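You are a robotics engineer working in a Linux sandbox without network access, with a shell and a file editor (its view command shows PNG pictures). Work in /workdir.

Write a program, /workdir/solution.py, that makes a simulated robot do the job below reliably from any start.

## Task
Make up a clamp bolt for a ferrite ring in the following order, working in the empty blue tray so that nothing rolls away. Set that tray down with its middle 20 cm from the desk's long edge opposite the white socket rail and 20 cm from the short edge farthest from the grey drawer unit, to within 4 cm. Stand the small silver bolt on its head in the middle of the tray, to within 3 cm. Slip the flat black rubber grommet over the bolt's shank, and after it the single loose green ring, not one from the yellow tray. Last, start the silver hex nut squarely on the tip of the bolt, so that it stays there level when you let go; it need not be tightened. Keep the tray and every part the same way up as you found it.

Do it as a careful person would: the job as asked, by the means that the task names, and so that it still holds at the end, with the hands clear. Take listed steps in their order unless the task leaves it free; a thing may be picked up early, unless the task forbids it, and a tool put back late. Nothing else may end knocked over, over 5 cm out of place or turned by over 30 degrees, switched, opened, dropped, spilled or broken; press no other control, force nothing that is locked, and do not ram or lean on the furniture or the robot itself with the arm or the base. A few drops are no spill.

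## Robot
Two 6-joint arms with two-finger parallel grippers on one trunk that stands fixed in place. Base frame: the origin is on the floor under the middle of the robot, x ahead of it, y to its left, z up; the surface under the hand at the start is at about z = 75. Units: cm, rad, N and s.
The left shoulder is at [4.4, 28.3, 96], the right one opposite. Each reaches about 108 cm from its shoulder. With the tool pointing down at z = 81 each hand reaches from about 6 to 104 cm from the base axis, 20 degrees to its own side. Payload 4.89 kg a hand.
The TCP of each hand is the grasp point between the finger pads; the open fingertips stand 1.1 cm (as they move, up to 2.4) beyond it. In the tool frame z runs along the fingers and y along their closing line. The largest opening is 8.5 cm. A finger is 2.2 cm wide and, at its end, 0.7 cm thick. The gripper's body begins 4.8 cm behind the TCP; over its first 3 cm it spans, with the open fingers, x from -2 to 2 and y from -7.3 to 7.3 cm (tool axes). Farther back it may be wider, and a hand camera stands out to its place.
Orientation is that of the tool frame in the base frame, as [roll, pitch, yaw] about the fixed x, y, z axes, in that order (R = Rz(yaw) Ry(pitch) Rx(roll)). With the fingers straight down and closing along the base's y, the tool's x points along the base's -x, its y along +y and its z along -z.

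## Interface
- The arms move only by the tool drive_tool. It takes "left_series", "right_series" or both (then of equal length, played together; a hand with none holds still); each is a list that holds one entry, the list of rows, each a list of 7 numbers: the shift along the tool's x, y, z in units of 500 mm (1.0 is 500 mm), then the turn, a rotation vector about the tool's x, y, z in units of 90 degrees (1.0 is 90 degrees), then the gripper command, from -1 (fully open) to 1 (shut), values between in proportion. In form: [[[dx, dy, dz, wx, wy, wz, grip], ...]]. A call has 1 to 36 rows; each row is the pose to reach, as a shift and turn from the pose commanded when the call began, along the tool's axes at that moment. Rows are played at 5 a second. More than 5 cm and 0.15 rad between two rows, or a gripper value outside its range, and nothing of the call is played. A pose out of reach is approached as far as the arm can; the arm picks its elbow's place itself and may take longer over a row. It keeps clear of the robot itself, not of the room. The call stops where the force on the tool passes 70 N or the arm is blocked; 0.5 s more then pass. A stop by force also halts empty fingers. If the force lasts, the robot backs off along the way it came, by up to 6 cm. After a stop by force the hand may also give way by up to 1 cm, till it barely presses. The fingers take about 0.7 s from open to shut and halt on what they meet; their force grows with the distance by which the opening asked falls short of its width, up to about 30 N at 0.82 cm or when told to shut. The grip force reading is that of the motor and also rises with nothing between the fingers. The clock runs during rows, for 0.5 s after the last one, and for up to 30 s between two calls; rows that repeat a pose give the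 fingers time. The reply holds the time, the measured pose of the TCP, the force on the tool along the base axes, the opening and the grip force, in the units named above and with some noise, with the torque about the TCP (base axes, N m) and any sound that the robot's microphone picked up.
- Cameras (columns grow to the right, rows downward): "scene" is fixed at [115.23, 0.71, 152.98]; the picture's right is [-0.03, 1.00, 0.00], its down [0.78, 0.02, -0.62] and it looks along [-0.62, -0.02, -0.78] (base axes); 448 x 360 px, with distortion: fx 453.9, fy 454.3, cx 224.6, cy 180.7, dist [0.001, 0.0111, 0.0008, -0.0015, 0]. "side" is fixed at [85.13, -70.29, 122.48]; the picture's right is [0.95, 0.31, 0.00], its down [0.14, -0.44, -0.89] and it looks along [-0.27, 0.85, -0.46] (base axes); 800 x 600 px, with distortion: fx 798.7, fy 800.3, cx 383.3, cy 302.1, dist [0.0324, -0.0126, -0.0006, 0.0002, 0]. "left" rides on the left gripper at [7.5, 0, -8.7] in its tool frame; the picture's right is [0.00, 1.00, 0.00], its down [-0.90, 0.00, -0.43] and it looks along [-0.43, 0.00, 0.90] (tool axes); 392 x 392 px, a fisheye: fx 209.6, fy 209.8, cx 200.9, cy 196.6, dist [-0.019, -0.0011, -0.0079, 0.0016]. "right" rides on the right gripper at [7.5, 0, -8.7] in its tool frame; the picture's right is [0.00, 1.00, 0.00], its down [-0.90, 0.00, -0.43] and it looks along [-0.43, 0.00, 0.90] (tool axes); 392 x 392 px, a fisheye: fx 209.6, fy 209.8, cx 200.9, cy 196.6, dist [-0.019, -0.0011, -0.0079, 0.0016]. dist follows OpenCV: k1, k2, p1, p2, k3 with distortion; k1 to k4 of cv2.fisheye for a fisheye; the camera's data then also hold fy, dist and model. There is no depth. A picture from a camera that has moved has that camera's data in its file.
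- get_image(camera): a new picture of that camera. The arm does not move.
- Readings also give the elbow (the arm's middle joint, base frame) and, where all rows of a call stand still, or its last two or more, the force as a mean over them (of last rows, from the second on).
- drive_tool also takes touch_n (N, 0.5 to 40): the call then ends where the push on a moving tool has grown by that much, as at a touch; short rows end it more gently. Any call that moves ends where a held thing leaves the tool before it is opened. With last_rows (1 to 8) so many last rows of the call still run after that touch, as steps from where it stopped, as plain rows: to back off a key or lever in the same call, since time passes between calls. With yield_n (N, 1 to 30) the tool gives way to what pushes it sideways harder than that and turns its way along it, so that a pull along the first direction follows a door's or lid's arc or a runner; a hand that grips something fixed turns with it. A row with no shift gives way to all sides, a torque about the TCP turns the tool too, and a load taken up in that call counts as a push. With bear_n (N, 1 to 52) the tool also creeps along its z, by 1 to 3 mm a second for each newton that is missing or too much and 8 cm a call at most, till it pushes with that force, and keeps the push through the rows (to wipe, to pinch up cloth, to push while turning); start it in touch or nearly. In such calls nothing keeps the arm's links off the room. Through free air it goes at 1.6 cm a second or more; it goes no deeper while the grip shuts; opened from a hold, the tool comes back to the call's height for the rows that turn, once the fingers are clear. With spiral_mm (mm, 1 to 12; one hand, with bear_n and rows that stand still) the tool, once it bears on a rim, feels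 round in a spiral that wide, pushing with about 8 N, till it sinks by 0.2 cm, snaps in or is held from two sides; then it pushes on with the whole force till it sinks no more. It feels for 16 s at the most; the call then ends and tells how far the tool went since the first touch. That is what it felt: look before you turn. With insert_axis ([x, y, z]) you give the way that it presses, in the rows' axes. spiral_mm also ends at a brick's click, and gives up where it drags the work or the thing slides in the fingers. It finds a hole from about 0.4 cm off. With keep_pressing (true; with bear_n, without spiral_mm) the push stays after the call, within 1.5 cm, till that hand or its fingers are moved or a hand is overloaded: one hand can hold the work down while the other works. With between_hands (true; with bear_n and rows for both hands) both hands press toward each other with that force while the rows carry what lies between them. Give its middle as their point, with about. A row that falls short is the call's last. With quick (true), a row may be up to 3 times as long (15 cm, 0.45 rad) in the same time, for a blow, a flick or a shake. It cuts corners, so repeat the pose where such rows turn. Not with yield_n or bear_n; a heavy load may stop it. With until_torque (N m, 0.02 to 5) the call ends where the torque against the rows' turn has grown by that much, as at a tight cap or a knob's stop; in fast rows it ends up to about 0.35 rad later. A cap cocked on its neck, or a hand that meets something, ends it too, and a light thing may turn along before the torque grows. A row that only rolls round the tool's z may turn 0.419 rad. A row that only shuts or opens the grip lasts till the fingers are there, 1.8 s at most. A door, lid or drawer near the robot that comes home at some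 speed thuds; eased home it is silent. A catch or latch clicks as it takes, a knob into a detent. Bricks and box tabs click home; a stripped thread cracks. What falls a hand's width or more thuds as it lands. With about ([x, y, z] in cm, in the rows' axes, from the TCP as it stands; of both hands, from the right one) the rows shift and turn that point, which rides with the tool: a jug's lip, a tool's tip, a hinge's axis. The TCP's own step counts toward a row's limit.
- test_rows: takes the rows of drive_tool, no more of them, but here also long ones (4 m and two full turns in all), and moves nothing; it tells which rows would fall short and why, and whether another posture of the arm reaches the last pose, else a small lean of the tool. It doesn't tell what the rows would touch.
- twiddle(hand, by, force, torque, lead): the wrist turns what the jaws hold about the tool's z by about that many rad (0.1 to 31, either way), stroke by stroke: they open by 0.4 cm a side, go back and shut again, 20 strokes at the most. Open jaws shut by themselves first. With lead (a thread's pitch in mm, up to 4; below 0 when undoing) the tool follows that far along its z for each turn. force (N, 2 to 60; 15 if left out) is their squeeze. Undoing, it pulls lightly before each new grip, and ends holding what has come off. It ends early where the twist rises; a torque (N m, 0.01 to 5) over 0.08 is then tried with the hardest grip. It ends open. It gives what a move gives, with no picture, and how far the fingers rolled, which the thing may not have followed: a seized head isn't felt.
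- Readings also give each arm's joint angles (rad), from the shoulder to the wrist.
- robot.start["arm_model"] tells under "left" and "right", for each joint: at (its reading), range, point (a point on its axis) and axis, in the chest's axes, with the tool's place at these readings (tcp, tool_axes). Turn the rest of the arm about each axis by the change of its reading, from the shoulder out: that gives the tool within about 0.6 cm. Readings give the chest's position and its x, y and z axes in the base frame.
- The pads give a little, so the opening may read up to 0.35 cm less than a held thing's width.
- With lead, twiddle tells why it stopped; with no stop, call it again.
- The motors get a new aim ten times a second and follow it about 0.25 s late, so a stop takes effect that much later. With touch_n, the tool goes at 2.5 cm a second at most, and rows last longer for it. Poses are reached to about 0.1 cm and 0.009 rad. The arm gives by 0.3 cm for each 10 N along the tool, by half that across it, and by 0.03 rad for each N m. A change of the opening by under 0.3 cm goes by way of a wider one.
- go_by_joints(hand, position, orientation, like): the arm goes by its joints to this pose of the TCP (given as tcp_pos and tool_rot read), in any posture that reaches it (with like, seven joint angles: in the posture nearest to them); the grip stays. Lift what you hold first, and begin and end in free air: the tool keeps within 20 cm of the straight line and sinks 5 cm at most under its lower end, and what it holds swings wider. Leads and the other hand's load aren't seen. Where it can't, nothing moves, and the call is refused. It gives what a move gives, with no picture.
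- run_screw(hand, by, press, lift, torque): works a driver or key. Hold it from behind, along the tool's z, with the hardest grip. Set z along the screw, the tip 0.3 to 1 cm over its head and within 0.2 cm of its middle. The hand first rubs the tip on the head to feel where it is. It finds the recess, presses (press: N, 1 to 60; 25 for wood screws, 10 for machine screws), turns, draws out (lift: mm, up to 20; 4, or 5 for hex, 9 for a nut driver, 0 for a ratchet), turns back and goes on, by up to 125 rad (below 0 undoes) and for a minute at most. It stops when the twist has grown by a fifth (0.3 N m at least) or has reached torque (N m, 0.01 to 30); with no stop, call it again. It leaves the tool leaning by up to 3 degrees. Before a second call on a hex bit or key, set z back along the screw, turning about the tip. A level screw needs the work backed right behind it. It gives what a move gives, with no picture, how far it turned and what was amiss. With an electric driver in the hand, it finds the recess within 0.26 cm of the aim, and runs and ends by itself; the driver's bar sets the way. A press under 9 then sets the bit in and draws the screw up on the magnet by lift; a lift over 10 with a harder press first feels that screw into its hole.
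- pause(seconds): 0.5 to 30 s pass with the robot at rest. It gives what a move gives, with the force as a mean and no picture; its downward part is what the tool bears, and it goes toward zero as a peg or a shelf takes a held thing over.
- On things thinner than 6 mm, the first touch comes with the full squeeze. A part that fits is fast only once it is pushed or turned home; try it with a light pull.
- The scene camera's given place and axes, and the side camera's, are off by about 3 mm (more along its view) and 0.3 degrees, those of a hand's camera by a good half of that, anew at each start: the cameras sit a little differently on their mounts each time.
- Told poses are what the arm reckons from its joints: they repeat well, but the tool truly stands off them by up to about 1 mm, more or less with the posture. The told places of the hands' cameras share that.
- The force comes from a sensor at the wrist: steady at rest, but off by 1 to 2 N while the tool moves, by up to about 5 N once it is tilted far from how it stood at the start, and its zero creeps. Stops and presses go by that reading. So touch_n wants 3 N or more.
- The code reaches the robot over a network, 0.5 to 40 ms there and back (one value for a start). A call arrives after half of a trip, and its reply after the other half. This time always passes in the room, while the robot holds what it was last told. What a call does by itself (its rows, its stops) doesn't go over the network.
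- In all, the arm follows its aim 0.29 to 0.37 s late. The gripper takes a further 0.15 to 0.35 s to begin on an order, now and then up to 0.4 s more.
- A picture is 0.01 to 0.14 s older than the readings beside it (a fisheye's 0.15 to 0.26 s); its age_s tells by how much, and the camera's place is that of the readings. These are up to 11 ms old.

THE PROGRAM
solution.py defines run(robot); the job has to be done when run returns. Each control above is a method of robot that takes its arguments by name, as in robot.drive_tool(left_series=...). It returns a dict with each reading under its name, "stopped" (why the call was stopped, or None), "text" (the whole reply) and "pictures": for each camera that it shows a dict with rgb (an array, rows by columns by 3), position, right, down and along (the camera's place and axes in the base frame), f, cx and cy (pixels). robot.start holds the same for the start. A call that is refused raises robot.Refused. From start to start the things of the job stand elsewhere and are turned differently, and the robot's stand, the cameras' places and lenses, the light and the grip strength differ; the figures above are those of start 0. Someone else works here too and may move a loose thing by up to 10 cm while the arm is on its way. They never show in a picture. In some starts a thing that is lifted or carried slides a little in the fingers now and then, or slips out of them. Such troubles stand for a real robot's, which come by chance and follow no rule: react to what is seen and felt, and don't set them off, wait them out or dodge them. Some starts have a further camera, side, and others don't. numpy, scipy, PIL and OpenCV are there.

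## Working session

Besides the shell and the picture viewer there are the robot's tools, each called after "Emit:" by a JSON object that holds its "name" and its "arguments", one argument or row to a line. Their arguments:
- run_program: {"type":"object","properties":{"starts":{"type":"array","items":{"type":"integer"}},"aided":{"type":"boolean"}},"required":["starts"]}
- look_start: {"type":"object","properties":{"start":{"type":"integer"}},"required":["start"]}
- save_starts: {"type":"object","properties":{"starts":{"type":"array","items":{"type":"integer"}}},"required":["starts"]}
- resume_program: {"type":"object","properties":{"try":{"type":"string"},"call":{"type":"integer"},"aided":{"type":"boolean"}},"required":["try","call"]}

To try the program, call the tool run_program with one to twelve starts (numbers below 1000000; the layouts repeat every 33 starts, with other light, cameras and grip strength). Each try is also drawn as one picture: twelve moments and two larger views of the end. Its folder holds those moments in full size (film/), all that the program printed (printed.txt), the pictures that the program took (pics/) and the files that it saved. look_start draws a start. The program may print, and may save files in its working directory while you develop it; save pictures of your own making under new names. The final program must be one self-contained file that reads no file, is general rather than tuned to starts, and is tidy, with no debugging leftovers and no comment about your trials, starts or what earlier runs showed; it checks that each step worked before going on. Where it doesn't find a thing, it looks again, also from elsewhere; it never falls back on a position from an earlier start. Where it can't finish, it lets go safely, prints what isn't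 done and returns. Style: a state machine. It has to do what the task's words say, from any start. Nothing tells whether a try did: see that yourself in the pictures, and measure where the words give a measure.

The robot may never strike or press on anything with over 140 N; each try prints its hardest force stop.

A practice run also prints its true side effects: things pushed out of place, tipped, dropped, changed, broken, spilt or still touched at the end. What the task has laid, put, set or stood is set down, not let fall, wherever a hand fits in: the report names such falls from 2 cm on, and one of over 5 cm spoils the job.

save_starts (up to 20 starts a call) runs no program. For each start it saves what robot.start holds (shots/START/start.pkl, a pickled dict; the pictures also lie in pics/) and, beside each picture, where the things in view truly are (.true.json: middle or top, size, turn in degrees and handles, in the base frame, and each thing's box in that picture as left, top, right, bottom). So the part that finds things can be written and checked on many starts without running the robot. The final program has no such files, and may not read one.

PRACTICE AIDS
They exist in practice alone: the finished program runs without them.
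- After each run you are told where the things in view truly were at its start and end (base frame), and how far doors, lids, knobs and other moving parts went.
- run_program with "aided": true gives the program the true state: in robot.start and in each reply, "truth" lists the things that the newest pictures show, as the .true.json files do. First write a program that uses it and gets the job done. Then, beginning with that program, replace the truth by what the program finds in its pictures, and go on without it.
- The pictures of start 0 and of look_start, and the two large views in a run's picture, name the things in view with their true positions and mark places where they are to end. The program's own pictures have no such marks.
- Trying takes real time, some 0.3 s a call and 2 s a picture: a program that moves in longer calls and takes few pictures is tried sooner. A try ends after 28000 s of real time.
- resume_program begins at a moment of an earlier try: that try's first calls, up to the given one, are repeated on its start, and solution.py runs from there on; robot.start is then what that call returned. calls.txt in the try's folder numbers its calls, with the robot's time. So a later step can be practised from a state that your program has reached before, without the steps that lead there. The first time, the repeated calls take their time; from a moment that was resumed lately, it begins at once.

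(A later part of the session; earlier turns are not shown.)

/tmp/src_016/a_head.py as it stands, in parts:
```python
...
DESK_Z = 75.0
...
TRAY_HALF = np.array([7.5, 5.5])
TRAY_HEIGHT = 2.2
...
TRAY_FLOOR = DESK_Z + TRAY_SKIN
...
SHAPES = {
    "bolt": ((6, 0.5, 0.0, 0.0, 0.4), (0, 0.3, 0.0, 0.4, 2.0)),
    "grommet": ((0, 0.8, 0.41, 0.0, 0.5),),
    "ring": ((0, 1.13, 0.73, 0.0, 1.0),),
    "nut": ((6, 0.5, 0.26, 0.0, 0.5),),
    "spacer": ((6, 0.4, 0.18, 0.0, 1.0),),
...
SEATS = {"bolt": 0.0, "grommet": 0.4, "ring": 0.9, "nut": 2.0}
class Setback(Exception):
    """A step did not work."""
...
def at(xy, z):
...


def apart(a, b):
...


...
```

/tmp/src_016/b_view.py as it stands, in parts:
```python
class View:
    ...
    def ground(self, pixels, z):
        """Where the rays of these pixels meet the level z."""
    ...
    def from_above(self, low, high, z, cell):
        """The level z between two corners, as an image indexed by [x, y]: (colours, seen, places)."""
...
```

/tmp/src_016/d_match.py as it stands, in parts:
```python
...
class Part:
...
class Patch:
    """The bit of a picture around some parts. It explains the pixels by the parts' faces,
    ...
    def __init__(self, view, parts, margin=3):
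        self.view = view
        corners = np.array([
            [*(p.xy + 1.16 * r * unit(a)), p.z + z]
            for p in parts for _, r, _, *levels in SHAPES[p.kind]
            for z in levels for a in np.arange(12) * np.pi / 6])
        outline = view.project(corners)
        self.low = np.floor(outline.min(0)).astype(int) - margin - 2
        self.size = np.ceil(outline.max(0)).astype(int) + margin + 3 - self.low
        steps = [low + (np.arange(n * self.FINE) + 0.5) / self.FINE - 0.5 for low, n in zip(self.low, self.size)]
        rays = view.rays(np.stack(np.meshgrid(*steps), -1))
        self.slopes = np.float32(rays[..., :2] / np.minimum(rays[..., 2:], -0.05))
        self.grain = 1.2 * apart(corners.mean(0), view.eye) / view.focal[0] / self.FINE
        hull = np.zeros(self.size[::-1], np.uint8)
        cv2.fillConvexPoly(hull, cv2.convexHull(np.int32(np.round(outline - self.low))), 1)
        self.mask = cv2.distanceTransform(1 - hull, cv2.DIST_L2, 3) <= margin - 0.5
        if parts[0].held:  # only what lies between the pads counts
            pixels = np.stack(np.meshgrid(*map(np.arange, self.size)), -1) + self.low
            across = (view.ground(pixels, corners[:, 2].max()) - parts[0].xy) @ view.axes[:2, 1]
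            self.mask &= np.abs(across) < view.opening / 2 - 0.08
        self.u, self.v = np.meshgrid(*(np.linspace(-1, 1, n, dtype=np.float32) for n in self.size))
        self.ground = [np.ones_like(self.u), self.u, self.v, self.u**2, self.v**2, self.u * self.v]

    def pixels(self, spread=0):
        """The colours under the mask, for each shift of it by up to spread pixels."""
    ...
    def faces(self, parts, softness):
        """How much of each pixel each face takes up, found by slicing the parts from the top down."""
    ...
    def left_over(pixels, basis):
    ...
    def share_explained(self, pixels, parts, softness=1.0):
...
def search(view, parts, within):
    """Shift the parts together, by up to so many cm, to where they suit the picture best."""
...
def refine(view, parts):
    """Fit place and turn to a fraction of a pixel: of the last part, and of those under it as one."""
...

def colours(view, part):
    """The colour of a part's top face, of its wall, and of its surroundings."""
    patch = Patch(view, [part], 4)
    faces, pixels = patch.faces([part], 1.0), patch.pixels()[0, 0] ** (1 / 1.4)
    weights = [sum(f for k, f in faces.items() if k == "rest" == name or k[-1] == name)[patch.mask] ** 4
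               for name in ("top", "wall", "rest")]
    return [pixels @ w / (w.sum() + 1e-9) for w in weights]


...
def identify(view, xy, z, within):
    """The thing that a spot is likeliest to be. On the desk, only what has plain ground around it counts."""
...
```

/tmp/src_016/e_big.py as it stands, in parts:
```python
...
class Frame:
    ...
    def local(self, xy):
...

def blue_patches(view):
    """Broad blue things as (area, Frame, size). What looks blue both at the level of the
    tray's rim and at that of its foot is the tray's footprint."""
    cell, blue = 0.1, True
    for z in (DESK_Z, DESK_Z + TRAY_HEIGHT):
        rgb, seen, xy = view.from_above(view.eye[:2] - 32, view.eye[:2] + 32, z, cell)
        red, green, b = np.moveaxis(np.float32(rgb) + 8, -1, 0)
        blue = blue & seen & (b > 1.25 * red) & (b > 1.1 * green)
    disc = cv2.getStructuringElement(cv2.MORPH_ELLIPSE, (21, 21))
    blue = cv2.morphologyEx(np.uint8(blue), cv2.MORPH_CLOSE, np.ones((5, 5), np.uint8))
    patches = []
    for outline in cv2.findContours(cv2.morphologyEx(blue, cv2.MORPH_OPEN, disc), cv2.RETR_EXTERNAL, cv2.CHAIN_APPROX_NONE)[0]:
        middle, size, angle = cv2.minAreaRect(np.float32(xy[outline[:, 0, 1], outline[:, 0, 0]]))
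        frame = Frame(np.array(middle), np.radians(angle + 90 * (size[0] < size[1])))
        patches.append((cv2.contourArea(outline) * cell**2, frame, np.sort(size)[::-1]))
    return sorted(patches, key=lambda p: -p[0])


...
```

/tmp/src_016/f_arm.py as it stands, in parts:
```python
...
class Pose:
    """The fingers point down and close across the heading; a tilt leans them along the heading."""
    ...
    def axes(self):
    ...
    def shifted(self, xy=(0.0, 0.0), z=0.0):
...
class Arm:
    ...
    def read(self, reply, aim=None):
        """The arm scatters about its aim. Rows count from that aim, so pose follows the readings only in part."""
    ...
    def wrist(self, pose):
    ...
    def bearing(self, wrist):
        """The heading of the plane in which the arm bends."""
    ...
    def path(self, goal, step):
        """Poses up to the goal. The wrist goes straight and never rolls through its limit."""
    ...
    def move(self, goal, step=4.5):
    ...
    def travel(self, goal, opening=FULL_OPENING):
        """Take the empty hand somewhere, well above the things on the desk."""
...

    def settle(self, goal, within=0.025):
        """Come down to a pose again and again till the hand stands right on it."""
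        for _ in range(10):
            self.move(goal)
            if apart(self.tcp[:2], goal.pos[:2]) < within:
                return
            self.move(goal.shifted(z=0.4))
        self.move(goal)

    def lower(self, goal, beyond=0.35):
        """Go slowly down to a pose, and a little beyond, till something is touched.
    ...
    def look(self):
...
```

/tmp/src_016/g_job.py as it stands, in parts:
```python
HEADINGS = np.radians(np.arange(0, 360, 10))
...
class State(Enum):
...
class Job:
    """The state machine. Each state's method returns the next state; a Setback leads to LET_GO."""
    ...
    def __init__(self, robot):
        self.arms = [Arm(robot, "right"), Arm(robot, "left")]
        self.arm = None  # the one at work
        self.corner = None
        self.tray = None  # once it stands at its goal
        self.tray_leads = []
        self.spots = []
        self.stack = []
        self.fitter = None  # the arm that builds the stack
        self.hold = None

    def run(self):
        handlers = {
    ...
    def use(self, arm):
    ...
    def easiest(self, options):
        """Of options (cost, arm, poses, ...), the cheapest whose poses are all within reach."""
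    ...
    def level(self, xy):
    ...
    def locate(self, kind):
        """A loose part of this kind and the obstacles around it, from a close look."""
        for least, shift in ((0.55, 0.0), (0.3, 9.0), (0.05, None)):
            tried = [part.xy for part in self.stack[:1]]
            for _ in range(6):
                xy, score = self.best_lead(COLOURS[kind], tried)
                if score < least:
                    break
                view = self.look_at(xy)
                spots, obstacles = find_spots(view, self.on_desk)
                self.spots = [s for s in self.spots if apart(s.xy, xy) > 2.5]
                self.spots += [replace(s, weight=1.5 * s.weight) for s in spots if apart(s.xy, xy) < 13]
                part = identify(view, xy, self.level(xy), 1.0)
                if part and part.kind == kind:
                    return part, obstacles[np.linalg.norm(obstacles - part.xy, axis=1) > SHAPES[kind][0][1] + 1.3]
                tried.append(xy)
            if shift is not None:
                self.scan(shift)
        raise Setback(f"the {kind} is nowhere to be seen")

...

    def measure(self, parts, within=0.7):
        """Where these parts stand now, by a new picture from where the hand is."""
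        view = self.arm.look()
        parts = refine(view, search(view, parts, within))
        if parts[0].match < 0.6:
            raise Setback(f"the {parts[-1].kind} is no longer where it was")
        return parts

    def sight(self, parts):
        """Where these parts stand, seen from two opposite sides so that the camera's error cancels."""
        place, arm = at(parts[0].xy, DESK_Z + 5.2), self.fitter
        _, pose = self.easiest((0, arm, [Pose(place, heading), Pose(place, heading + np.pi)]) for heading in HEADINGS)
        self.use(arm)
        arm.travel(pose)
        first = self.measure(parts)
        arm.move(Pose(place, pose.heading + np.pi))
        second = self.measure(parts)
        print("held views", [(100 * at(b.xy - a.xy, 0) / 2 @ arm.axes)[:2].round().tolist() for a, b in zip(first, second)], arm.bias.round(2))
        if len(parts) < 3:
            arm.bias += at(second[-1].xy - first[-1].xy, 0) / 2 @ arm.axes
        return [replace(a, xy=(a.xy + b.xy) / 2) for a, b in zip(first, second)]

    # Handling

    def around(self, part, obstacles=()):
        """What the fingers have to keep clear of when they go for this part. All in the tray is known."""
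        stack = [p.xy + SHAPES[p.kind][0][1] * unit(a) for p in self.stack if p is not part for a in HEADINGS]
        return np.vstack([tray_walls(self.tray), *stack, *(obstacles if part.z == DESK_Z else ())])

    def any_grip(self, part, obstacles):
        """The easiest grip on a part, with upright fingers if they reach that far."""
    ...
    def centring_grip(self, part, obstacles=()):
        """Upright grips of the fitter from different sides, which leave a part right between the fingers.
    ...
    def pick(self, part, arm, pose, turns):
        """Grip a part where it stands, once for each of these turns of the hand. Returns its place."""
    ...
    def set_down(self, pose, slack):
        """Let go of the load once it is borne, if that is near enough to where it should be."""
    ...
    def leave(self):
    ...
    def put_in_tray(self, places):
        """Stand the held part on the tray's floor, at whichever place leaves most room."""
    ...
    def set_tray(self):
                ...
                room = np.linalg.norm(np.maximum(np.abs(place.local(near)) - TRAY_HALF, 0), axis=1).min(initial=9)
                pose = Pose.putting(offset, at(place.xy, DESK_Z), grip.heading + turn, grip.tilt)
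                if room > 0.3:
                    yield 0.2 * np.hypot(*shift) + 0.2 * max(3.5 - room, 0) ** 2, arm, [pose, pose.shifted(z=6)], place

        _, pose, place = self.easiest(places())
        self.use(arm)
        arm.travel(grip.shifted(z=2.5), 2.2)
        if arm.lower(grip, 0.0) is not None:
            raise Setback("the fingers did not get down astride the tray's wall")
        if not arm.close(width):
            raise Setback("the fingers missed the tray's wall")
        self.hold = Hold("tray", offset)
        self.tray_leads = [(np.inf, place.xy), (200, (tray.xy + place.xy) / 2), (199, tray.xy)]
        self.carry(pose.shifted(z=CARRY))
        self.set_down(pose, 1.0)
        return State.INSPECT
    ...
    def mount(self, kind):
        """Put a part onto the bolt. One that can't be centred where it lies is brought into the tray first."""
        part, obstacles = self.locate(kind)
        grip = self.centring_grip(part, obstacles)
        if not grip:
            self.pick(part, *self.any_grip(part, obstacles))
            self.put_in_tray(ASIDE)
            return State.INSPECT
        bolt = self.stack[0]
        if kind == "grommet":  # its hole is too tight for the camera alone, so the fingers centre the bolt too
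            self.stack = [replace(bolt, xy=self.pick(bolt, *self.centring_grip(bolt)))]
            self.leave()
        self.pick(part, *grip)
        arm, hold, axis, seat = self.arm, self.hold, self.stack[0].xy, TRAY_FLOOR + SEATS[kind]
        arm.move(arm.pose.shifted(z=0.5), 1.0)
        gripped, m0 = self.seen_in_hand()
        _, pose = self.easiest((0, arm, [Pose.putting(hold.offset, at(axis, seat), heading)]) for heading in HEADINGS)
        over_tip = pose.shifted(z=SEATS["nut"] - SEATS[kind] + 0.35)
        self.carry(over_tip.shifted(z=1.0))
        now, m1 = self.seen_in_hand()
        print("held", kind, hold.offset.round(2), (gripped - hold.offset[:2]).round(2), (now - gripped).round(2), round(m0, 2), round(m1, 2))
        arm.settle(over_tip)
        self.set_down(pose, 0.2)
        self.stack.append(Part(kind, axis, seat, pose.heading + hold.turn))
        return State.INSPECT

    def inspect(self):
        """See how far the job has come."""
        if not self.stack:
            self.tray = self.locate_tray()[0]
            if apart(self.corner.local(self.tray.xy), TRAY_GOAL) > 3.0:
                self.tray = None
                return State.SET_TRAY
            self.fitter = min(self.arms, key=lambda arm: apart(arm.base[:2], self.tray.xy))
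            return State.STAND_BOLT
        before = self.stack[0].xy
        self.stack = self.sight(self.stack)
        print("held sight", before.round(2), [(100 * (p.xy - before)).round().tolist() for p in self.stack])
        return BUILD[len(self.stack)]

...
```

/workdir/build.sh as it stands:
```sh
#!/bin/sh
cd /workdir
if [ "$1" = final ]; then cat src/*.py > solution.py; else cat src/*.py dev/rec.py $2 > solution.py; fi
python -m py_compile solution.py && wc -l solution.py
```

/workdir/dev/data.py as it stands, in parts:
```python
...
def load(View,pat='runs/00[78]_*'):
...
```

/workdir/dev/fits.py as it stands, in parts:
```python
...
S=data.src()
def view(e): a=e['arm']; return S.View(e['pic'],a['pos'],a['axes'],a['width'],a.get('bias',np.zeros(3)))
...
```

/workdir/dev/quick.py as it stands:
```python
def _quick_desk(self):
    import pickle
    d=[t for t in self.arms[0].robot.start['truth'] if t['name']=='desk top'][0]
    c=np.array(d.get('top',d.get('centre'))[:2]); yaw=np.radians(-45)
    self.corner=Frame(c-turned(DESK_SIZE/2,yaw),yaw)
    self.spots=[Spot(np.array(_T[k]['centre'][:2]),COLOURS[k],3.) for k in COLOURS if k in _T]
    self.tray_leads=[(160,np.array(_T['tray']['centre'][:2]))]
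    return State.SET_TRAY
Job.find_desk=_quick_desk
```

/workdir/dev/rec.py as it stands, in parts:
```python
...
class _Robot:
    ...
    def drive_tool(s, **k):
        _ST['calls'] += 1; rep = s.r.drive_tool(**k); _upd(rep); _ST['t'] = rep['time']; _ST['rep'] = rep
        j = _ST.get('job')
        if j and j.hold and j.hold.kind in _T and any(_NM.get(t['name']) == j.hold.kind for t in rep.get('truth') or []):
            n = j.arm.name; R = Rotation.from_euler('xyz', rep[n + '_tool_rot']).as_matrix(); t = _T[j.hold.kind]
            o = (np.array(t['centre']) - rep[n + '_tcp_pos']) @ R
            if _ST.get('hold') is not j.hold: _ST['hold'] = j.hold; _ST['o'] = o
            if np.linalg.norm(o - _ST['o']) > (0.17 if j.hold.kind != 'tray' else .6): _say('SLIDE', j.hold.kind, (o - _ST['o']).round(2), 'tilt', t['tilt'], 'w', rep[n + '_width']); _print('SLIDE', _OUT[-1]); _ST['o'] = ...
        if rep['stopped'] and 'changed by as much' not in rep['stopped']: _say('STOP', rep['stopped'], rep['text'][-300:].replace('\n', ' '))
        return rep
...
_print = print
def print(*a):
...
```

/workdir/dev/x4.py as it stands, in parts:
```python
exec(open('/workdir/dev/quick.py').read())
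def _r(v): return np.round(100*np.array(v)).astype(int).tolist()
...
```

View /tmp/v.png

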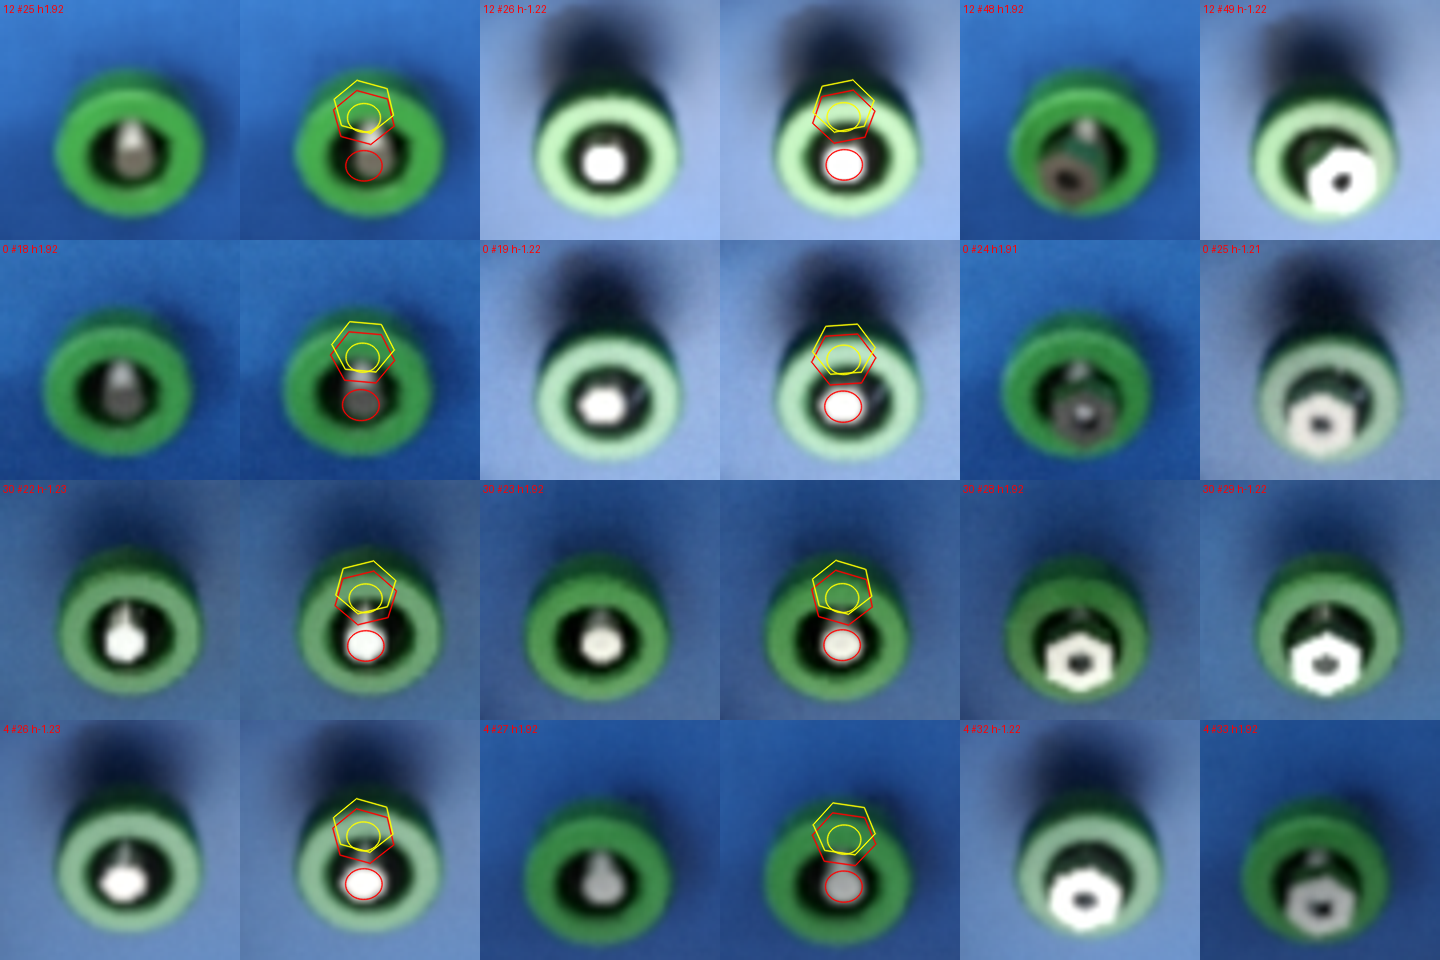

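```bash
cd /workdir && cat > dev/tip.py <<'E'
import sys; sys.path.insert(0,'/workdir/dev')
from fits import *
import re,glob
from dataclasses import replace
from scipy.optimize import minimize
def tipfit(v,ring,mode):
    P=S.Patch(v,[ring]); px=np.stack(np.meshgrid(*map(np.arange,P.size)),-1)+P.low
    P.mask=np.linalg.norm(v.ground(px,ring.z+1.0)-ring.xy,axis=-1)<mode['r']
    pix=P.pixels()[0,0]**mode['g']
    def cost(xy):
        f=P.faces([S.Part('bolt',xy,S.TRAY_FLOOR),ring],1.0)
        top,wall,rt=f[0,1,'top'],f[0,1,'wall'],f[1,0,'top']
        uu=P.u-(P.u*top).sum()/top.sum()
        cols=[np.ones_like(top),top,wall,wall*P.v,rt]+([wall*uu,wall*uu**2] if mode['w'] else [])
        return (P.left_over(pix,np.stack([c[P.mask] for c in cols],1).astype(float))**2).sum()
    g=[ring.xy+d for d in np.mgrid[-3:4,-3:4].reshape(2,-1).T*.1]; x=min(g,key=cost)
    for st in (.05,.025,.012): x=min([x+d for d in np.mgrid[-1:2,-1:2].reshape(2,-1).T*st],key=cost)
    return x
if __name__=='__main__':
  for run in sorted(glob.glob('/workdir/runs/01[6-9]_*')+glob.glob('/workdir/runs/02*')):
    L=pickle.load(open(run+'/log.pkl','rb')); tr=open(run+'/trace.txt').read()
    m=re.search(r"held sight \[\s*(\S+)\s+(\S+?)\s*\] \[\[[^\]]*\], \[[^\]]*\]\]\n",tr)
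    if not m: continue
    ax=np.array([float(m[1]),float(m[2])])
    E=[e for e in L if 'sight' in e['tag'] and len(e['fits'][0])==3][:2]
    if len(E)<2: continue
    R=E[0]['arm']['axes'][:2,:2]; out=[]
    old=[e['fits'][0][0]['xy'] for e in E]; out.append(old)
    for mode in (dict(r=.66,g=1,w=0),dict(r=.66,g=1,w=1),dict(r=.66,g=.5,w=0),dict(r=.66,g=.5,w=1)):
        out.append([tipfit(view(e),S.Part(**e['fits'][0][2]),mode) for e in E])
    print(run[-12:],' | '.join(' '.join(str(np.round(100*(x-ax)@R).astype(int).tolist()) for x in (a,b,(a+b)/2)) for a,b in out))
E
python dev/tip.py
```

```text
s/016_start0 [-2, -3] [3, 6] [0, 1] | [1, -2] [4, 6] [2, 2] | [5, 1] [3, 7] [4, 4] | [-3, -1] [8, 6] [2, 2] | [1, 2] [7, 7] [4, 4]
/016_start12 [-10, -21] [0, -8] [-5, -15] | [-42, -5] [4, -9] [-19, -7] | [-2, -4] [4, -9] [1, -6] | [-9, -5] [8, -9] [0, -7] | [-4, -3] [8, -9] [2, -6]
/016_start30 [0, 3] [-5, 5] [-2, 4] | [2, 1] [-4, 6] [-1, 3] | [2, 1] [-4, 6] [-1, 3] | [-3, 1] [2, 6] [-1, 3] | [-2, 2] [0, 6] [-1, 4]
s/016_start4 [4, -5] [3, -6] [3, -5] | [3, -5] [6, -5] [4, -5] | [3, -5] [6, -6] [5, -6] | [-1, -5] [10, -5] [4, -5] | [-1, -5] [9, -5] [4, -5]
```

```bash
cd /workdir && for s in 12 0 30 4; do echo == $s; grep -A1 -E "PRINT held (nut|grommet|ring)" runs/016_start$s/trace.txt | cut -c1-120 | grep -v '^--'; done
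cat > dev/x5.py <<'E'
exec(open('/workdir/dev/quick.py').read())
def _sb(self):
    self.fitter=self.arms[0]
    for kind in ('bolt',):
        part,ob=self.locate(kind)
        self.pick(part,*self.any_grip(part,ob)); self.stack=[self.put_in_tray([(0.,0.)])]
    for arm in self.arms:
        self.fitter=arm; self.stack=self.sight(self.stack); b=self.stack[0]
        self.pick(b,*self.centring_grip(b)); arm.move(arm.pose.shifted(z=1),1)
        p=arm.pose; h0=arm.bearing(arm.wrist(p)); A=[];y=[]
        rng=np.random.default_rng(0)
        for r in np.linspace(-2.6,2.6,26):
            arm.move(Pose(p.pos+rng.uniform(-.3,.3,3),h0+r)); R=arm.axes
            d=np.array(_T['bolt']['centre'])-arm.tcp-R[:,2]*1.9
            A+=[[1,0,*R[0,:2]],[0,1,*R[1,:2]]]; y+=list(d[:2])
        x,res=np.linalg.lstsq(np.array(A),np.array(y),rcond=None)[:2]
        _print(arm.name,'base',x[:2].round(3),'tool',x[2:].round(3),'offset',self.hold.offset.round(3),'rms',np.sqrt(res/len(y)).round(3))
        self.stack=[];self.stack=[self.put_in_tray([(0.,0.)])]
    # descent scatter
    p=arm.pose.shifted(z=2)
    for mode in (0,1):
        out=[]
        for k in range(8):
            g=p.shifted(rng.uniform(-1,1,2)); arm.move(g.shifted(z=1)); c=_ST['calls']; arm.settle(g); e0=arm.tcp-g.pos
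            arm.lower((g if mode==0 else arm.pose).shifted(z=-.4),0); out.append((_ST['calls']-c,np.round(100*e0[:2]).astype(int).tolist(),np.round(100*(arm.tcp-g.pos)[:2]).astype(int).tolist()))
        _print(mode,out)
    return State.GIVE_UP
Job.stand_bolt=_sb
E
./build.sh dev dev/x5.py
```

```text
== 12
[96 223s] PRINT held grommet [-0.02  0.    2.5 ] [-0.07 -0.04] [-0.01 -0.04] 0.94 0.87
[102 234s] lower right 0.05 err [0.02 0.  ] F[0.6, 0.8, 1.3] h0.35 t-0.00
[126 283s] PRINT held ring [0.03 0.   2.73] [ 0.11 -0.13] [-0.18  0.1 ] 0.64 0.79
[130 290s] lower right 0.03 err [ 0.01 -0.03] F[0.3, 0.4, 2.0] h0.53 t-0.00
[198 432s] PRINT held nut [-0.01 -0.    2.53] [ 0.01 -0.05] [-0.02 -0.03] 0.76 0.77
[212 453s] lower right 0.02 err [ 0.01 -0.01] F[-0.4, 0.9, 1.8] h0.52 t0.00
== 0
[75 192s] PRINT held grommet [-0.02  0.    2.5 ] [ 0.02 -0.02] [ 0.02 -0.04] 0.77 0.96
[81 204s] lower right 0.05 err [-0.05  0.  ] F[0.4, 0.5, 1.8] h0.35 t-0.01
[105 252s] PRINT held ring [ 0.04 -0.    2.72] [ 0.04 -0.08] [-0.08  0.04] 0.73 0.79
[113 266s] lower right 0.05 err [0.05 0.03] F[0.3, 0.3, 1.5] h0.35 t0.01
[145 341s] PRINT held nut [-0.05 -0.    2.51] [ 0.08 -0.01] [-0.02 -0.05] 0.78 0.8
[157 360s] lower right 0.02 err [ 0.01 -0.01] F[0.5, 0.4, 1.5] h0.35 t-0.00
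== 30
[75 182s] PRINT held grommet [-0.01 -0.    2.54] [0.03 0.05] [-0.1  -0.04] 0.93 0.91
[81 192s] lower right 0.01 err [0.02 0.04] F[-0.1, 0.0, 1.3] h0.35 t0.01
[129 293s] PRINT held ring [0.02 0.   2.69] [0.03 0.07] [-0.03 -0.08] 0.83 0.63
[137 306s] lower right 0.02 err [0.02 0.01] F[-0.2, -0.3, 1.6] h0.35 t-0.01
[169 382s] PRINT held nut [-0.02 -0.    2.47] [ 0.05 -0.01] [-0. -0.] 0.77 0.81
[171 385s] lower right 0.03 err [0.02 0.02] F[-0.3, 0.1, 1.6] h0.35 t0.00
== 4
[104 265s] PRINT held grommet [-0.01 -0.    2.53] [ 0.08 -0.05] [-0.09  0.12] 0.93 0.9
[108 273s] lower right 0.02 err [0.03 0.01] F[0.4, 0.0, 0.8] h0.17 t-0.00
[156 384s] PRINT held ring [0.01 0.   2.72] [ 0.01 -0.01] [-0.03  0.07] 0.9 0.78
[158 389s] lower right -0.01 err [0.02 0.03] F[0.6, 0.2, 1.4] h0.17 t-0.00
[190 467s] PRINT held nut [ 0.04 -0.    2.6 ] [ 0.15 -0.06] [-0.07  0.1 ] 0.96 0.88
[212 501s] lower right 0.06 err [0.02 0.08] F[-0.3, -0.1, 0.7] h0.17 t-0.00
1117 solution.py
```

Emit:
{"name": "run_program", "arguments": {
  "starts": [12,30],
  "aided": true
}}

```text
start 12: the program ran to its end; ended at 495 s after 254 calls; force stops 0; side effects: none; picture: runs/017_start12/film.png
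truly, at the start (base frame, cm): blue board tray middle [70.9, 21.4, 76.1], turned 161.0 degrees; desk top top [113.1, 21.2, 75.0], turned -135.0 degrees; M6 bolt middle [81.0, 9.1, 76.0], turned -59.0 degrees; blue board tray top [70.9, 21.4, 75.2], turned 161.0 degrees; rubber grommet middle [89.7, -11.5, 75.2], turned -88.0 degrees; green ferrite ring middle [75.3, 8.1, 75.5], turned 139.0 degrees; M6 nut middle [75.6, -20.4, 75.2], turned 137.0 degrees; green plug middle [76.5, -35.4, 75.3], turned -98.0 degrees; transformer wire middle [78.5, -39.5, 75.3]; transformer wire middle [78.8, -39.5, 75.3]; gate transformer board middle [76.8, -44.4, 76.4], turned 40.0 degrees; driver board middle [83.8, -35.0, 76.0], turned 47.0 degrees; blue plug middle [76.2, -48.8, 76.0], turned -131.0 degrees; brass spacer middle [81.3, -4.9, 75.5], turned -135.0 degrees; 4A gate lead plug middle [88.0, -31.8, 75.3], turned -155.0 degrees; power bridge board middle [88.3, -40.6, 77.8], turned 45.0 degrees
truly, at the end (base frame, cm): blue board tray middle [56.4, -7.1, 76.1], turned -179.0 degrees; desk top top [113.1, 21.2, 75.0], turned -135.0 degrees; M6 bolt middle [56.5, -7.2, 76.2], turned -77.0 degrees; blue board tray top [56.4, -7.1, 75.2], turned -179.0 degrees; rubber grommet middle [89.7, -11.5, 75.2], turned -88.0 degrees; green ferrite ring middle [75.3, 8.1, 75.5], turned 139.0 degrees; M6 nut middle [75.6, -20.4, 75.2], turned 137.0 degrees; blue plug middle [76.2, -48.8, 76.0], turned -131.0 degrees; gate transformer board middle [76.8, -44.4, 76.4], turned 40.0 degrees; green plug middle [76.5, -35.4, 75.3], turned -98.0 degrees; transformer wire middle [78.5, -39.5, 75.3]; transformer wire middle [78.8, -39.5, 75.3]; red pulse box middle [82.5, -49.2, 76.1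], turned 45.0 degrees; feedback sense lead middle [82.7, -53.0, 75.5]; overcurrent sense lead middle [82.8, -52.6, 75.5]
truly, parts that move: pulse rate knob turns from 0 (shut) to 270 (open) degrees: 0 at the start, 0 to 0 on the way, 0 at the end; bench supply voltage knob turns from 0 (shut) to 270 (open) degrees: 0 at the start, 0 to 0 on the way, 0 at the end; bench supply current limit knob turns from 0 (shut) to 270 (open) degrees: 135 at the start, 135 to 135 on the way, 135 at the end; bench supply power button slides from 0 (shut) to 2 (open) mm: -0 at the start, -0 to -0 on the way, -0 at the end
SLIDE [57 151s] SLIDE bolt [0.07 0.16 0.01] tilt 0 w 0.55
SLIDE [64 162s] SLIDE bolt [-0.04 -0.17  0.05] tilt 0 w 0.55
SLIDE [77 184s] SLIDE bolt [ 0.15  0.08 -0.07] tilt 0 w 0.55
right base [ 0.034 -0.035] tool [0.01  0.008] offset [0.014 0.    3.02 ] rms [0.032]
SLIDE [82 196s] SLIDE bolt [-0.13 -0.11  0.05] tilt 0 w 0.55
left base [-0.028  0.015] tool [-0.005  0.006] offset [-0.004  0.     2.99 ] rms [0.033]
0 [(2, [-2, 0], [-2, -3]), (10, [0, 0], [2, -1]), (2, [0, 1], [-3, 4]), (10, [1, 2], [-2, -6]), (4, [0, 2], [1, 0]), (2, [2, 0], [5, 2]), (20, [2, 0], [-1, 1]), (4, [0, 1], [-4, 3])]
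1 [(2, [-1, 2], [2, 0]), (6, [-1, 1], [-4, -2]), (4, [0, 1], [-3, 0]), (2, [1, -1], [3, -1]), (2, [-1, -1], [0, -4]), (14, [0, 0], [0, 3]), (14, [2, 0], [3, -3]), (2, [1, 0], [3, 2])]
[254] Not done: grommet, ring, nut
b(56.5,-7.2,76.2) g(89.7,-11.5,75.2) n(75.6,-20.4,75.2) r(75.3,8.1,75.5) t(56.4,-7.1,76.1) calls 254 pics 11 cpu 3

start 30: the program ran to its end; ended at 566 s after 304 calls; force stops 0; side effects: none; picture: runs/017_start30/film.png
truly, at the start (base frame, cm): blue board tray middle [88.8, 26.7, 76.1], turned 166.0 degrees; desk top top [120.2, 21.2, 75.0], turned -135.0 degrees; M6 bolt middle [82.0, 13.9, 76.0], turned -96.0 degrees; blue board tray top [88.8, 26.7, 75.2], turned 166.0 degrees; rubber grommet middle [80.2, 3.3, 75.2], turned 7.0 degrees; green ferrite ring middle [94.8, -6.6, 75.5], turned -143.0 degrees; M6 nut middle [76.4, -32.2, 75.2], turned -175.0 degrees; green plug middle [83.6, -35.4, 75.3], turned -98.0 degrees; gate transformer board middle [83.8, -44.4, 76.4], turned 40.0 degrees; transformer wire middle [85.6, -39.5, 75.3]; transformer wire middle [85.9, -39.4, 75.3]; blue plug middle [83.3, -48.8, 76.0], turned -131.0 degrees; driver dust cap middle [88.3, -37.3, 75.8], turned -43.0 degrees; driver board middle [90.9, -35.0, 76.0], turned 47.0 degrees; pulse rate knob middle [86.5, -49.9, 76.2], turned to 0.0 degrees (shut 0.0, open 270.0); brass spacer middle [84.4, -9.0, 75.5], turned -135.0 degrees
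truly, at the end (base frame, cm): blue board tray middle [63.8, -7.0, 76.1], turned 146.0 degrees; desk top top [120.2, 21.2, 75.0], turned -135.0 degrees; M6 bolt middle [63.7, -7.1, 76.2], turned -114.0 degrees; blue board tray top [63.8, -7.0, 75.2], turned 146.0 degrees; rubber grommet middle [80.2, 3.3, 75.2], turned 7.0 degrees; green ferrite ring middle [94.8, -6.6, 75.5], turned -143.0 degrees; M6 nut middle [76.4, -32.2, 75.2], turned -175.0 degrees; blue plug middle [83.3, -48.8, 76.0], turned -131.0 degrees
truly, parts that move: pulse rate knob turns from 0 (shut) to 270 (open) degrees: 0 at the start, 0 to 0 on the way, 0 at the end; bench supply voltage knob turns from 0 (shut) to 270 (open) degrees: 0 at the start, 0 to 0 on the way, 0 at the end; bench supply current limit knob turns from 0 (shut) to 270 (open) degrees: 135 at the start, 135 to 135 on the way, 135 at the end; bench supply power button slides from 0 (shut) to 2 (open) mm: -0 at the start, -0 to -0 on the way, -0 at the end; kit tester function knob turns from 0 (shut) to 270 (open) degrees: 0 at the start, 0 to 0 on the way, 0 at the end
right base [-0.002  0.024] tool [0.014 0.002] offset [ 0.023 -0.     3.04 ] rms [0.029]
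SLIDE [107 268s] SLIDE bolt [ 0.17 -0.08  0.07] tilt 0 w 0.61
SLIDE [115 281s] SLIDE bolt [-0.06  0.16 -0.07] tilt 0 w 0.61
SLIDE [126 300s] SLIDE bolt [-0.15 -0.15  0.08] tilt 0 w 0.61
left base [0.067 0.049] tool [-0.02   0.003] offset [-0.019 -0.     3.07 ] rms [0.031]
SLIDE [134 316s] SLIDE bolt [ 0.14  0.07 -0.09] tilt 0 w 0.61
0 [(18, [0, -1], [-1, 0]), (4, [2, 0], [0, -1]), (4, [2, 0], [2, -2]), (10, [-2, 0], [0, 1]), (8, [1, 1], [2, 0]), (20, [0, 2], [1, 0]), (8, [-1, -1], [2, -1]), (14, [1, 0], [-2, -2])]
1 [(4, [-1, -2], [-1, 2]), (4, [2, 0], [1, -3]), (2, [1, 0], [-1, 4]), (6, [0, -1], [-2, -2]), (12, [-1, 0], [0, 1]), (2, [-2, -2], [-2, -1]), (22, [-2, -4], [-1, -4]), (12, [-1, 1], [-1, -2])]
[304] Not done: grommet, ring, nut
b(63.7,-7.1,76.2) g(80.2,3.3,75.2) n(76.4,-32.2,75.2) r(94.8,-6.6,75.5) t(63.8,-7.0,76.1) calls 304 pics 11 cpu 3
```

```bash
cd /workdir
cat > dev/tip2.py <<'E'
import sys; sys.path.insert(0,'/workdir/dev')
from fits import *
import re,glob
from dataclasses import replace
S.SHAPES['shank']=((0,.3,0.,.9,2.),)
def tipfit(v,ring,mode):
    P=S.Patch(v,[ring]); px=np.stack(np.meshgrid(*map(np.arange,P.size)),-1)+P.low
    P.mask=np.linalg.norm(v.ground(px,ring.z+1.0)-ring.xy,axis=-1)<mode['r']
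    pix=P.pixels()[0,0]
    P.ground=P.ground[:mode['n']]
    def cost(xy):
        return -P.share_explained(pix,[S.Part('shank',xy,S.TRAY_FLOOR)]+([ring] if mode['ring'] else []))
    x=ring.xy
    for st,n in ((.1,3),(.04,1),(.015,1)): x=min([x+d for d in np.mgrid[-n:n+1,-n:n+1].reshape(2,-1).T*st],key=cost)
    return x
if __name__=='__main__':
  for run in sorted(glob.glob('/workdir/runs/01[6-9]_*')+glob.glob('/workdir/runs/02*')):
    L=pickle.load(open(run+'/log.pkl','rb')); tr=open(run+'/trace.txt').read()
    m=re.search(r"held sight \[\s*(\S+)\s+(\S+?)\s*\] \[\[[^\]]*\], \[[^\]]*\]\]\n",tr)
    if not m: continue
    ax=np.array([float(m[1]),float(m[2])])
    E=[e for e in L if 'sight' in e['tag'] and len(e['fits'][0])==3][:2]
    if len(E)<2: continue
    R=E[0]['arm']['axes'][:2,:2]; out=[]
    for mode in (dict(r=.6,n=1,ring=0),dict(r=.6,n=2,ring=0),dict(r=.6,n=3,ring=0),dict(r=.66,n=3,ring=1)):
        out.append([tipfit(view(e),S.Part(**e['fits'][0][2]),mode) for e in E])
    print(run[-12:],' | '.join(' '.join(str(np.round(100*(x-ax)@R).astype(int).tolist()) for x in (a,b,(a+b)/2)) for a,b in out))
E
python dev/tip2.py
```

```text
s/016_start0 [-3, -2] [1, 6] [-1, 2] | [2, 12] [1, 6] [2, 9] | [1, 10] [1, 6] [1, 8] | [1, 10] [1, 6] [1, 8]
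/016_start12 [-14, -6] [-2, -8] [-8, -7] | [-6, 7] [-2, -8] [-4, -1] | [-6, 7] [-2, -8] [-4, -1] | [-5, 7] [-2, -8] [-3, 0]
/016_start30 [5, 1] [-4, 5] [1, 3] | [4, 3] [-4, 5] [0, 4] | [4, 3] [-5, 5] [0, 4] | [4, 3] [-4, 5] [0, 4]
s/016_start4 [4, -5] [5, -5] [4, -5] | [5, -4] [5, -6] [5, -5] | [6, -4] [4, -7] [5, -5] | [5, -5] [5, -8] [5, -7]
```

```bash
cd /workdir && python - <<'E'
s=open('src/d_match.py').read()
s=s.replace('''        if parts[0].held:  # only what lies between the pads counts
            pixels = np.stack(np.meshgrid(*map(np.arange, self.size)), -1) + self.low
            across = (view.ground(pixels, corners[:, 2].max()) - parts[0].xy) @ view.axes[:2, 1]
            self.mask &= np.abs(across) < view.opening / 2 - 0.08
''','''        pixels = np.stack(np.meshgrid(*map(np.arange, self.size)), -1) + self.low
        self.places = view.ground(pixels, corners[:, 2].max()) - parts[-1].xy  # from the last part, level with its top
        if parts[0].held:  # only what lies between the pads counts
            self.mask &= np.abs(self.places @ view.axes[:2, 1]) < view.opening / 2 - 0.08
''')
s=s.replace('''def colours(view, part):''','''def find_tip(view, bolt, ring):
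    """The bolt's place, from the end of it that shines in the ring's dark bore."""
    patch = Patch(view, [ring])
    patch.mask = np.linalg.norm(patch.places, axis=-1) < 0.66
    pixels = patch.pixels()[0, 0]

    def miss(xy):
        faces = patch.faces([replace(bolt, xy=xy), ring], 1.0)
        tip, shank, rim = faces[0, 1, "top"], faces[0, 1, "wall"], faces[1, 0, "top"]
        columns = [patch.ground[0], tip, rim, *(shank * g for g in patch.ground[:4])]
        return (patch.left_over(pixels, np.stack([c[patch.mask] for c in columns], 1).astype(float)) ** 2).sum()

    xy = ring.xy
    for step, n in ((0.1, 3), (0.05, 1), (0.025, 1), (0.012, 1)):
        xy = min(xy + step * np.mgrid[-n:n + 1, -n:n + 1].reshape(2, -1).T, key=miss)
    return xy


def colours(view, part):''')
open('src/d_match.py','w').write(s)

s=open('src/e_big.py').read()
a=s.index("def blue_patches"); b=s.index("    disc = ")
s=s[:a]+'''def blue_footprint(view):
    """What looks blue both at the level of the tray's rim and at that of its foot: (blue, seen, places)."""
    blue = seen = True
    for z in (DESK_Z, DESK_Z + TRAY_HEIGHT):
        rgb, shown, xy = view.from_above(view.eye[:2] - 32, view.eye[:2] + 32, z, 0.1)
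        red, green, b = np.moveaxis(np.float32(rgb) + 8, -1, 0)
        blue, seen = blue & shown & (b > 1.25 * red) & (b > 1.1 * green), seen & shown
    return blue, seen, xy


def tray_is_there(view, tray):
    blue, seen, xy = blue_footprint(view)
    beyond = (np.abs(tray.local(xy)) - TRAY_HALF).max(-1)
    inside, outside = seen & (beyond < -0.7), seen & (beyond > 0.7) & (beyond < 2.5)
    return (inside & ~blue).sum() <= 0.25 * inside.sum() and (outside & blue).sum() <= 0.1 * outside.sum()


def blue_patches(view):
    """Broad blue things as (area, Frame, size), the largest first."""
    blue, _, xy = blue_footprint(view)
'''+s[b:]
s=s.replace("cv2.contourArea(outline) * cell**2","cv2.contourArea(outline) / 100")
open('src/e_big.py','w').write(s)

s=open('src/f_arm.py').read()
s=s.replace("within=0.025","within=0.035").replace("for _ in range(10):\n            self.move(goal)","for _ in range(6):\n            self.move(goal)")
open('src/f_arm.py','w').write(s)

s=open('src/g_job.py').read()
s=s.replace('''        if arm.lower(grip, 0.0) is not None:''','''        if not tray_is_there(arm.look(), tray):
            raise Setback("the tray is no longer where it was")
        if arm.lower(grip, 0.0) is not None:''')
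s=s.replace('''                part = identify(view, xy, self.level(xy), 1.0)
''','''                seed = min((s.xy for s in spots if apart(s.xy, xy) < 2.0), key=lambda p: apart(p, xy), default=xy)
                part = identify(view, seed, self.level(seed), 1.0)
''')
a=s.index("    def measure(self"); b=s.index("    # Handling")
s=s[:a]+'''    def measure(self, parts, within=0.7):
        """Where these parts stand now, by a new picture from where the hand is."""
        view = self.arm.look()
        parts = refine(view, search(view, parts, within))
        if parts[0].match < 0.6:
            raise Setback(f"the {parts[-1].kind} is no longer where it was")
        if len(parts) == 3:
            parts[0] = replace(parts[0], xy=find_tip(view, parts[0], parts[2]))
        return parts

    def sight(self, parts):
        """Where these parts stand, seen from two opposite sides so that the camera's error cancels."""
        place, arm = at(parts[0].xy, DESK_Z + 5.2), self.fitter
        _, pose = self.easiest((0, arm, [Pose(place, heading), Pose(place, heading + np.pi)]) for heading in HEADINGS)
        self.use(arm)
        arm.travel(pose)
        first = self.measure(parts, 1.2)
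        arm.move(Pose(place, pose.heading + np.pi))
        second = self.measure(parts, 1.2)
        print("held views", [(100 * at(b.xy - a.xy, 0) / 2 @ arm.axes)[:2].round().tolist() for a, b in zip(first, second)], arm.bias.round(2))
        if len(parts) < 3:
            arm.bias += at(second[-1].xy - first[-1].xy, 0) / 2 @ arm.axes
        return [replace(a, xy=(a.xy + b.xy) / 2) for a, b in zip(first, second)]

'''+s[b:]
s=s.replace('''        bolt = self.stack[0]
        if kind == "grommet":  # its hole is too tight for the camera alone, so the fingers centre the bolt too
            self.stack = [replace(bolt, xy=self.pick(bolt, *self.centring_grip(bolt)))]
            self.leave()
''','''        if kind == "grommet":  # its hole is too tight for the camera alone, so the fingers centre the bolt too
            bolt, = self.stack
            self.axis = self.pick(bolt, *self.centring_grip(bolt))
            self.stack = [replace(bolt, xy=self.axis)]
            self.leave()
''')
s=s.replace("self.hold, self.stack[0].xy, TRAY_FLOOR + SEATS[kind]","self.hold, self.axis, TRAY_FLOOR + SEATS[kind]")
s=s.replace('''        arm.settle(over_tip)
        self.set_down(pose, 0.2)
''','''        for _ in range(6):
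            arm.settle(over_tip)
            touch = arm.lower(pose)
            if touch is None or abs(touch) > 0.2:
                raise Setback(f"the {kind} did not come down onto its seat")
            if kind != "nut" or apart(arm.tcp[:2], pose.pos[:2]) < 0.035:
                break
        self.leave()
''')
s=s.replace('''        before = self.stack[0].xy
        self.stack = self.sight(self.stack)
''','''        before = self.axis
        self.stack = self.sight(self.stack)
        seen = self.stack[0].xy
        if len(self.stack) == 1:
            before = self.axis = seen
        elif len(self.stack) < 4:
            self.axis = self.axis + (seen - self.axis) * np.interp(apart(seen, self.axis), [0.1, 0.2], [0.2, 1.0])
''')
s=s.replace("        self.hold = None\n\n    def run","        self.axis = None  # the bolt's place\n        self.hold = None\n\n    def run")
open('src/g_job.py','w').write(s)
s=open('dev/rec.py').read()
s=s.replace("(0.17 if","(0.24 if")
open('dev/rec.py','w').write(s)
E
./build.sh dev
```

```text
1137 solution.py
```

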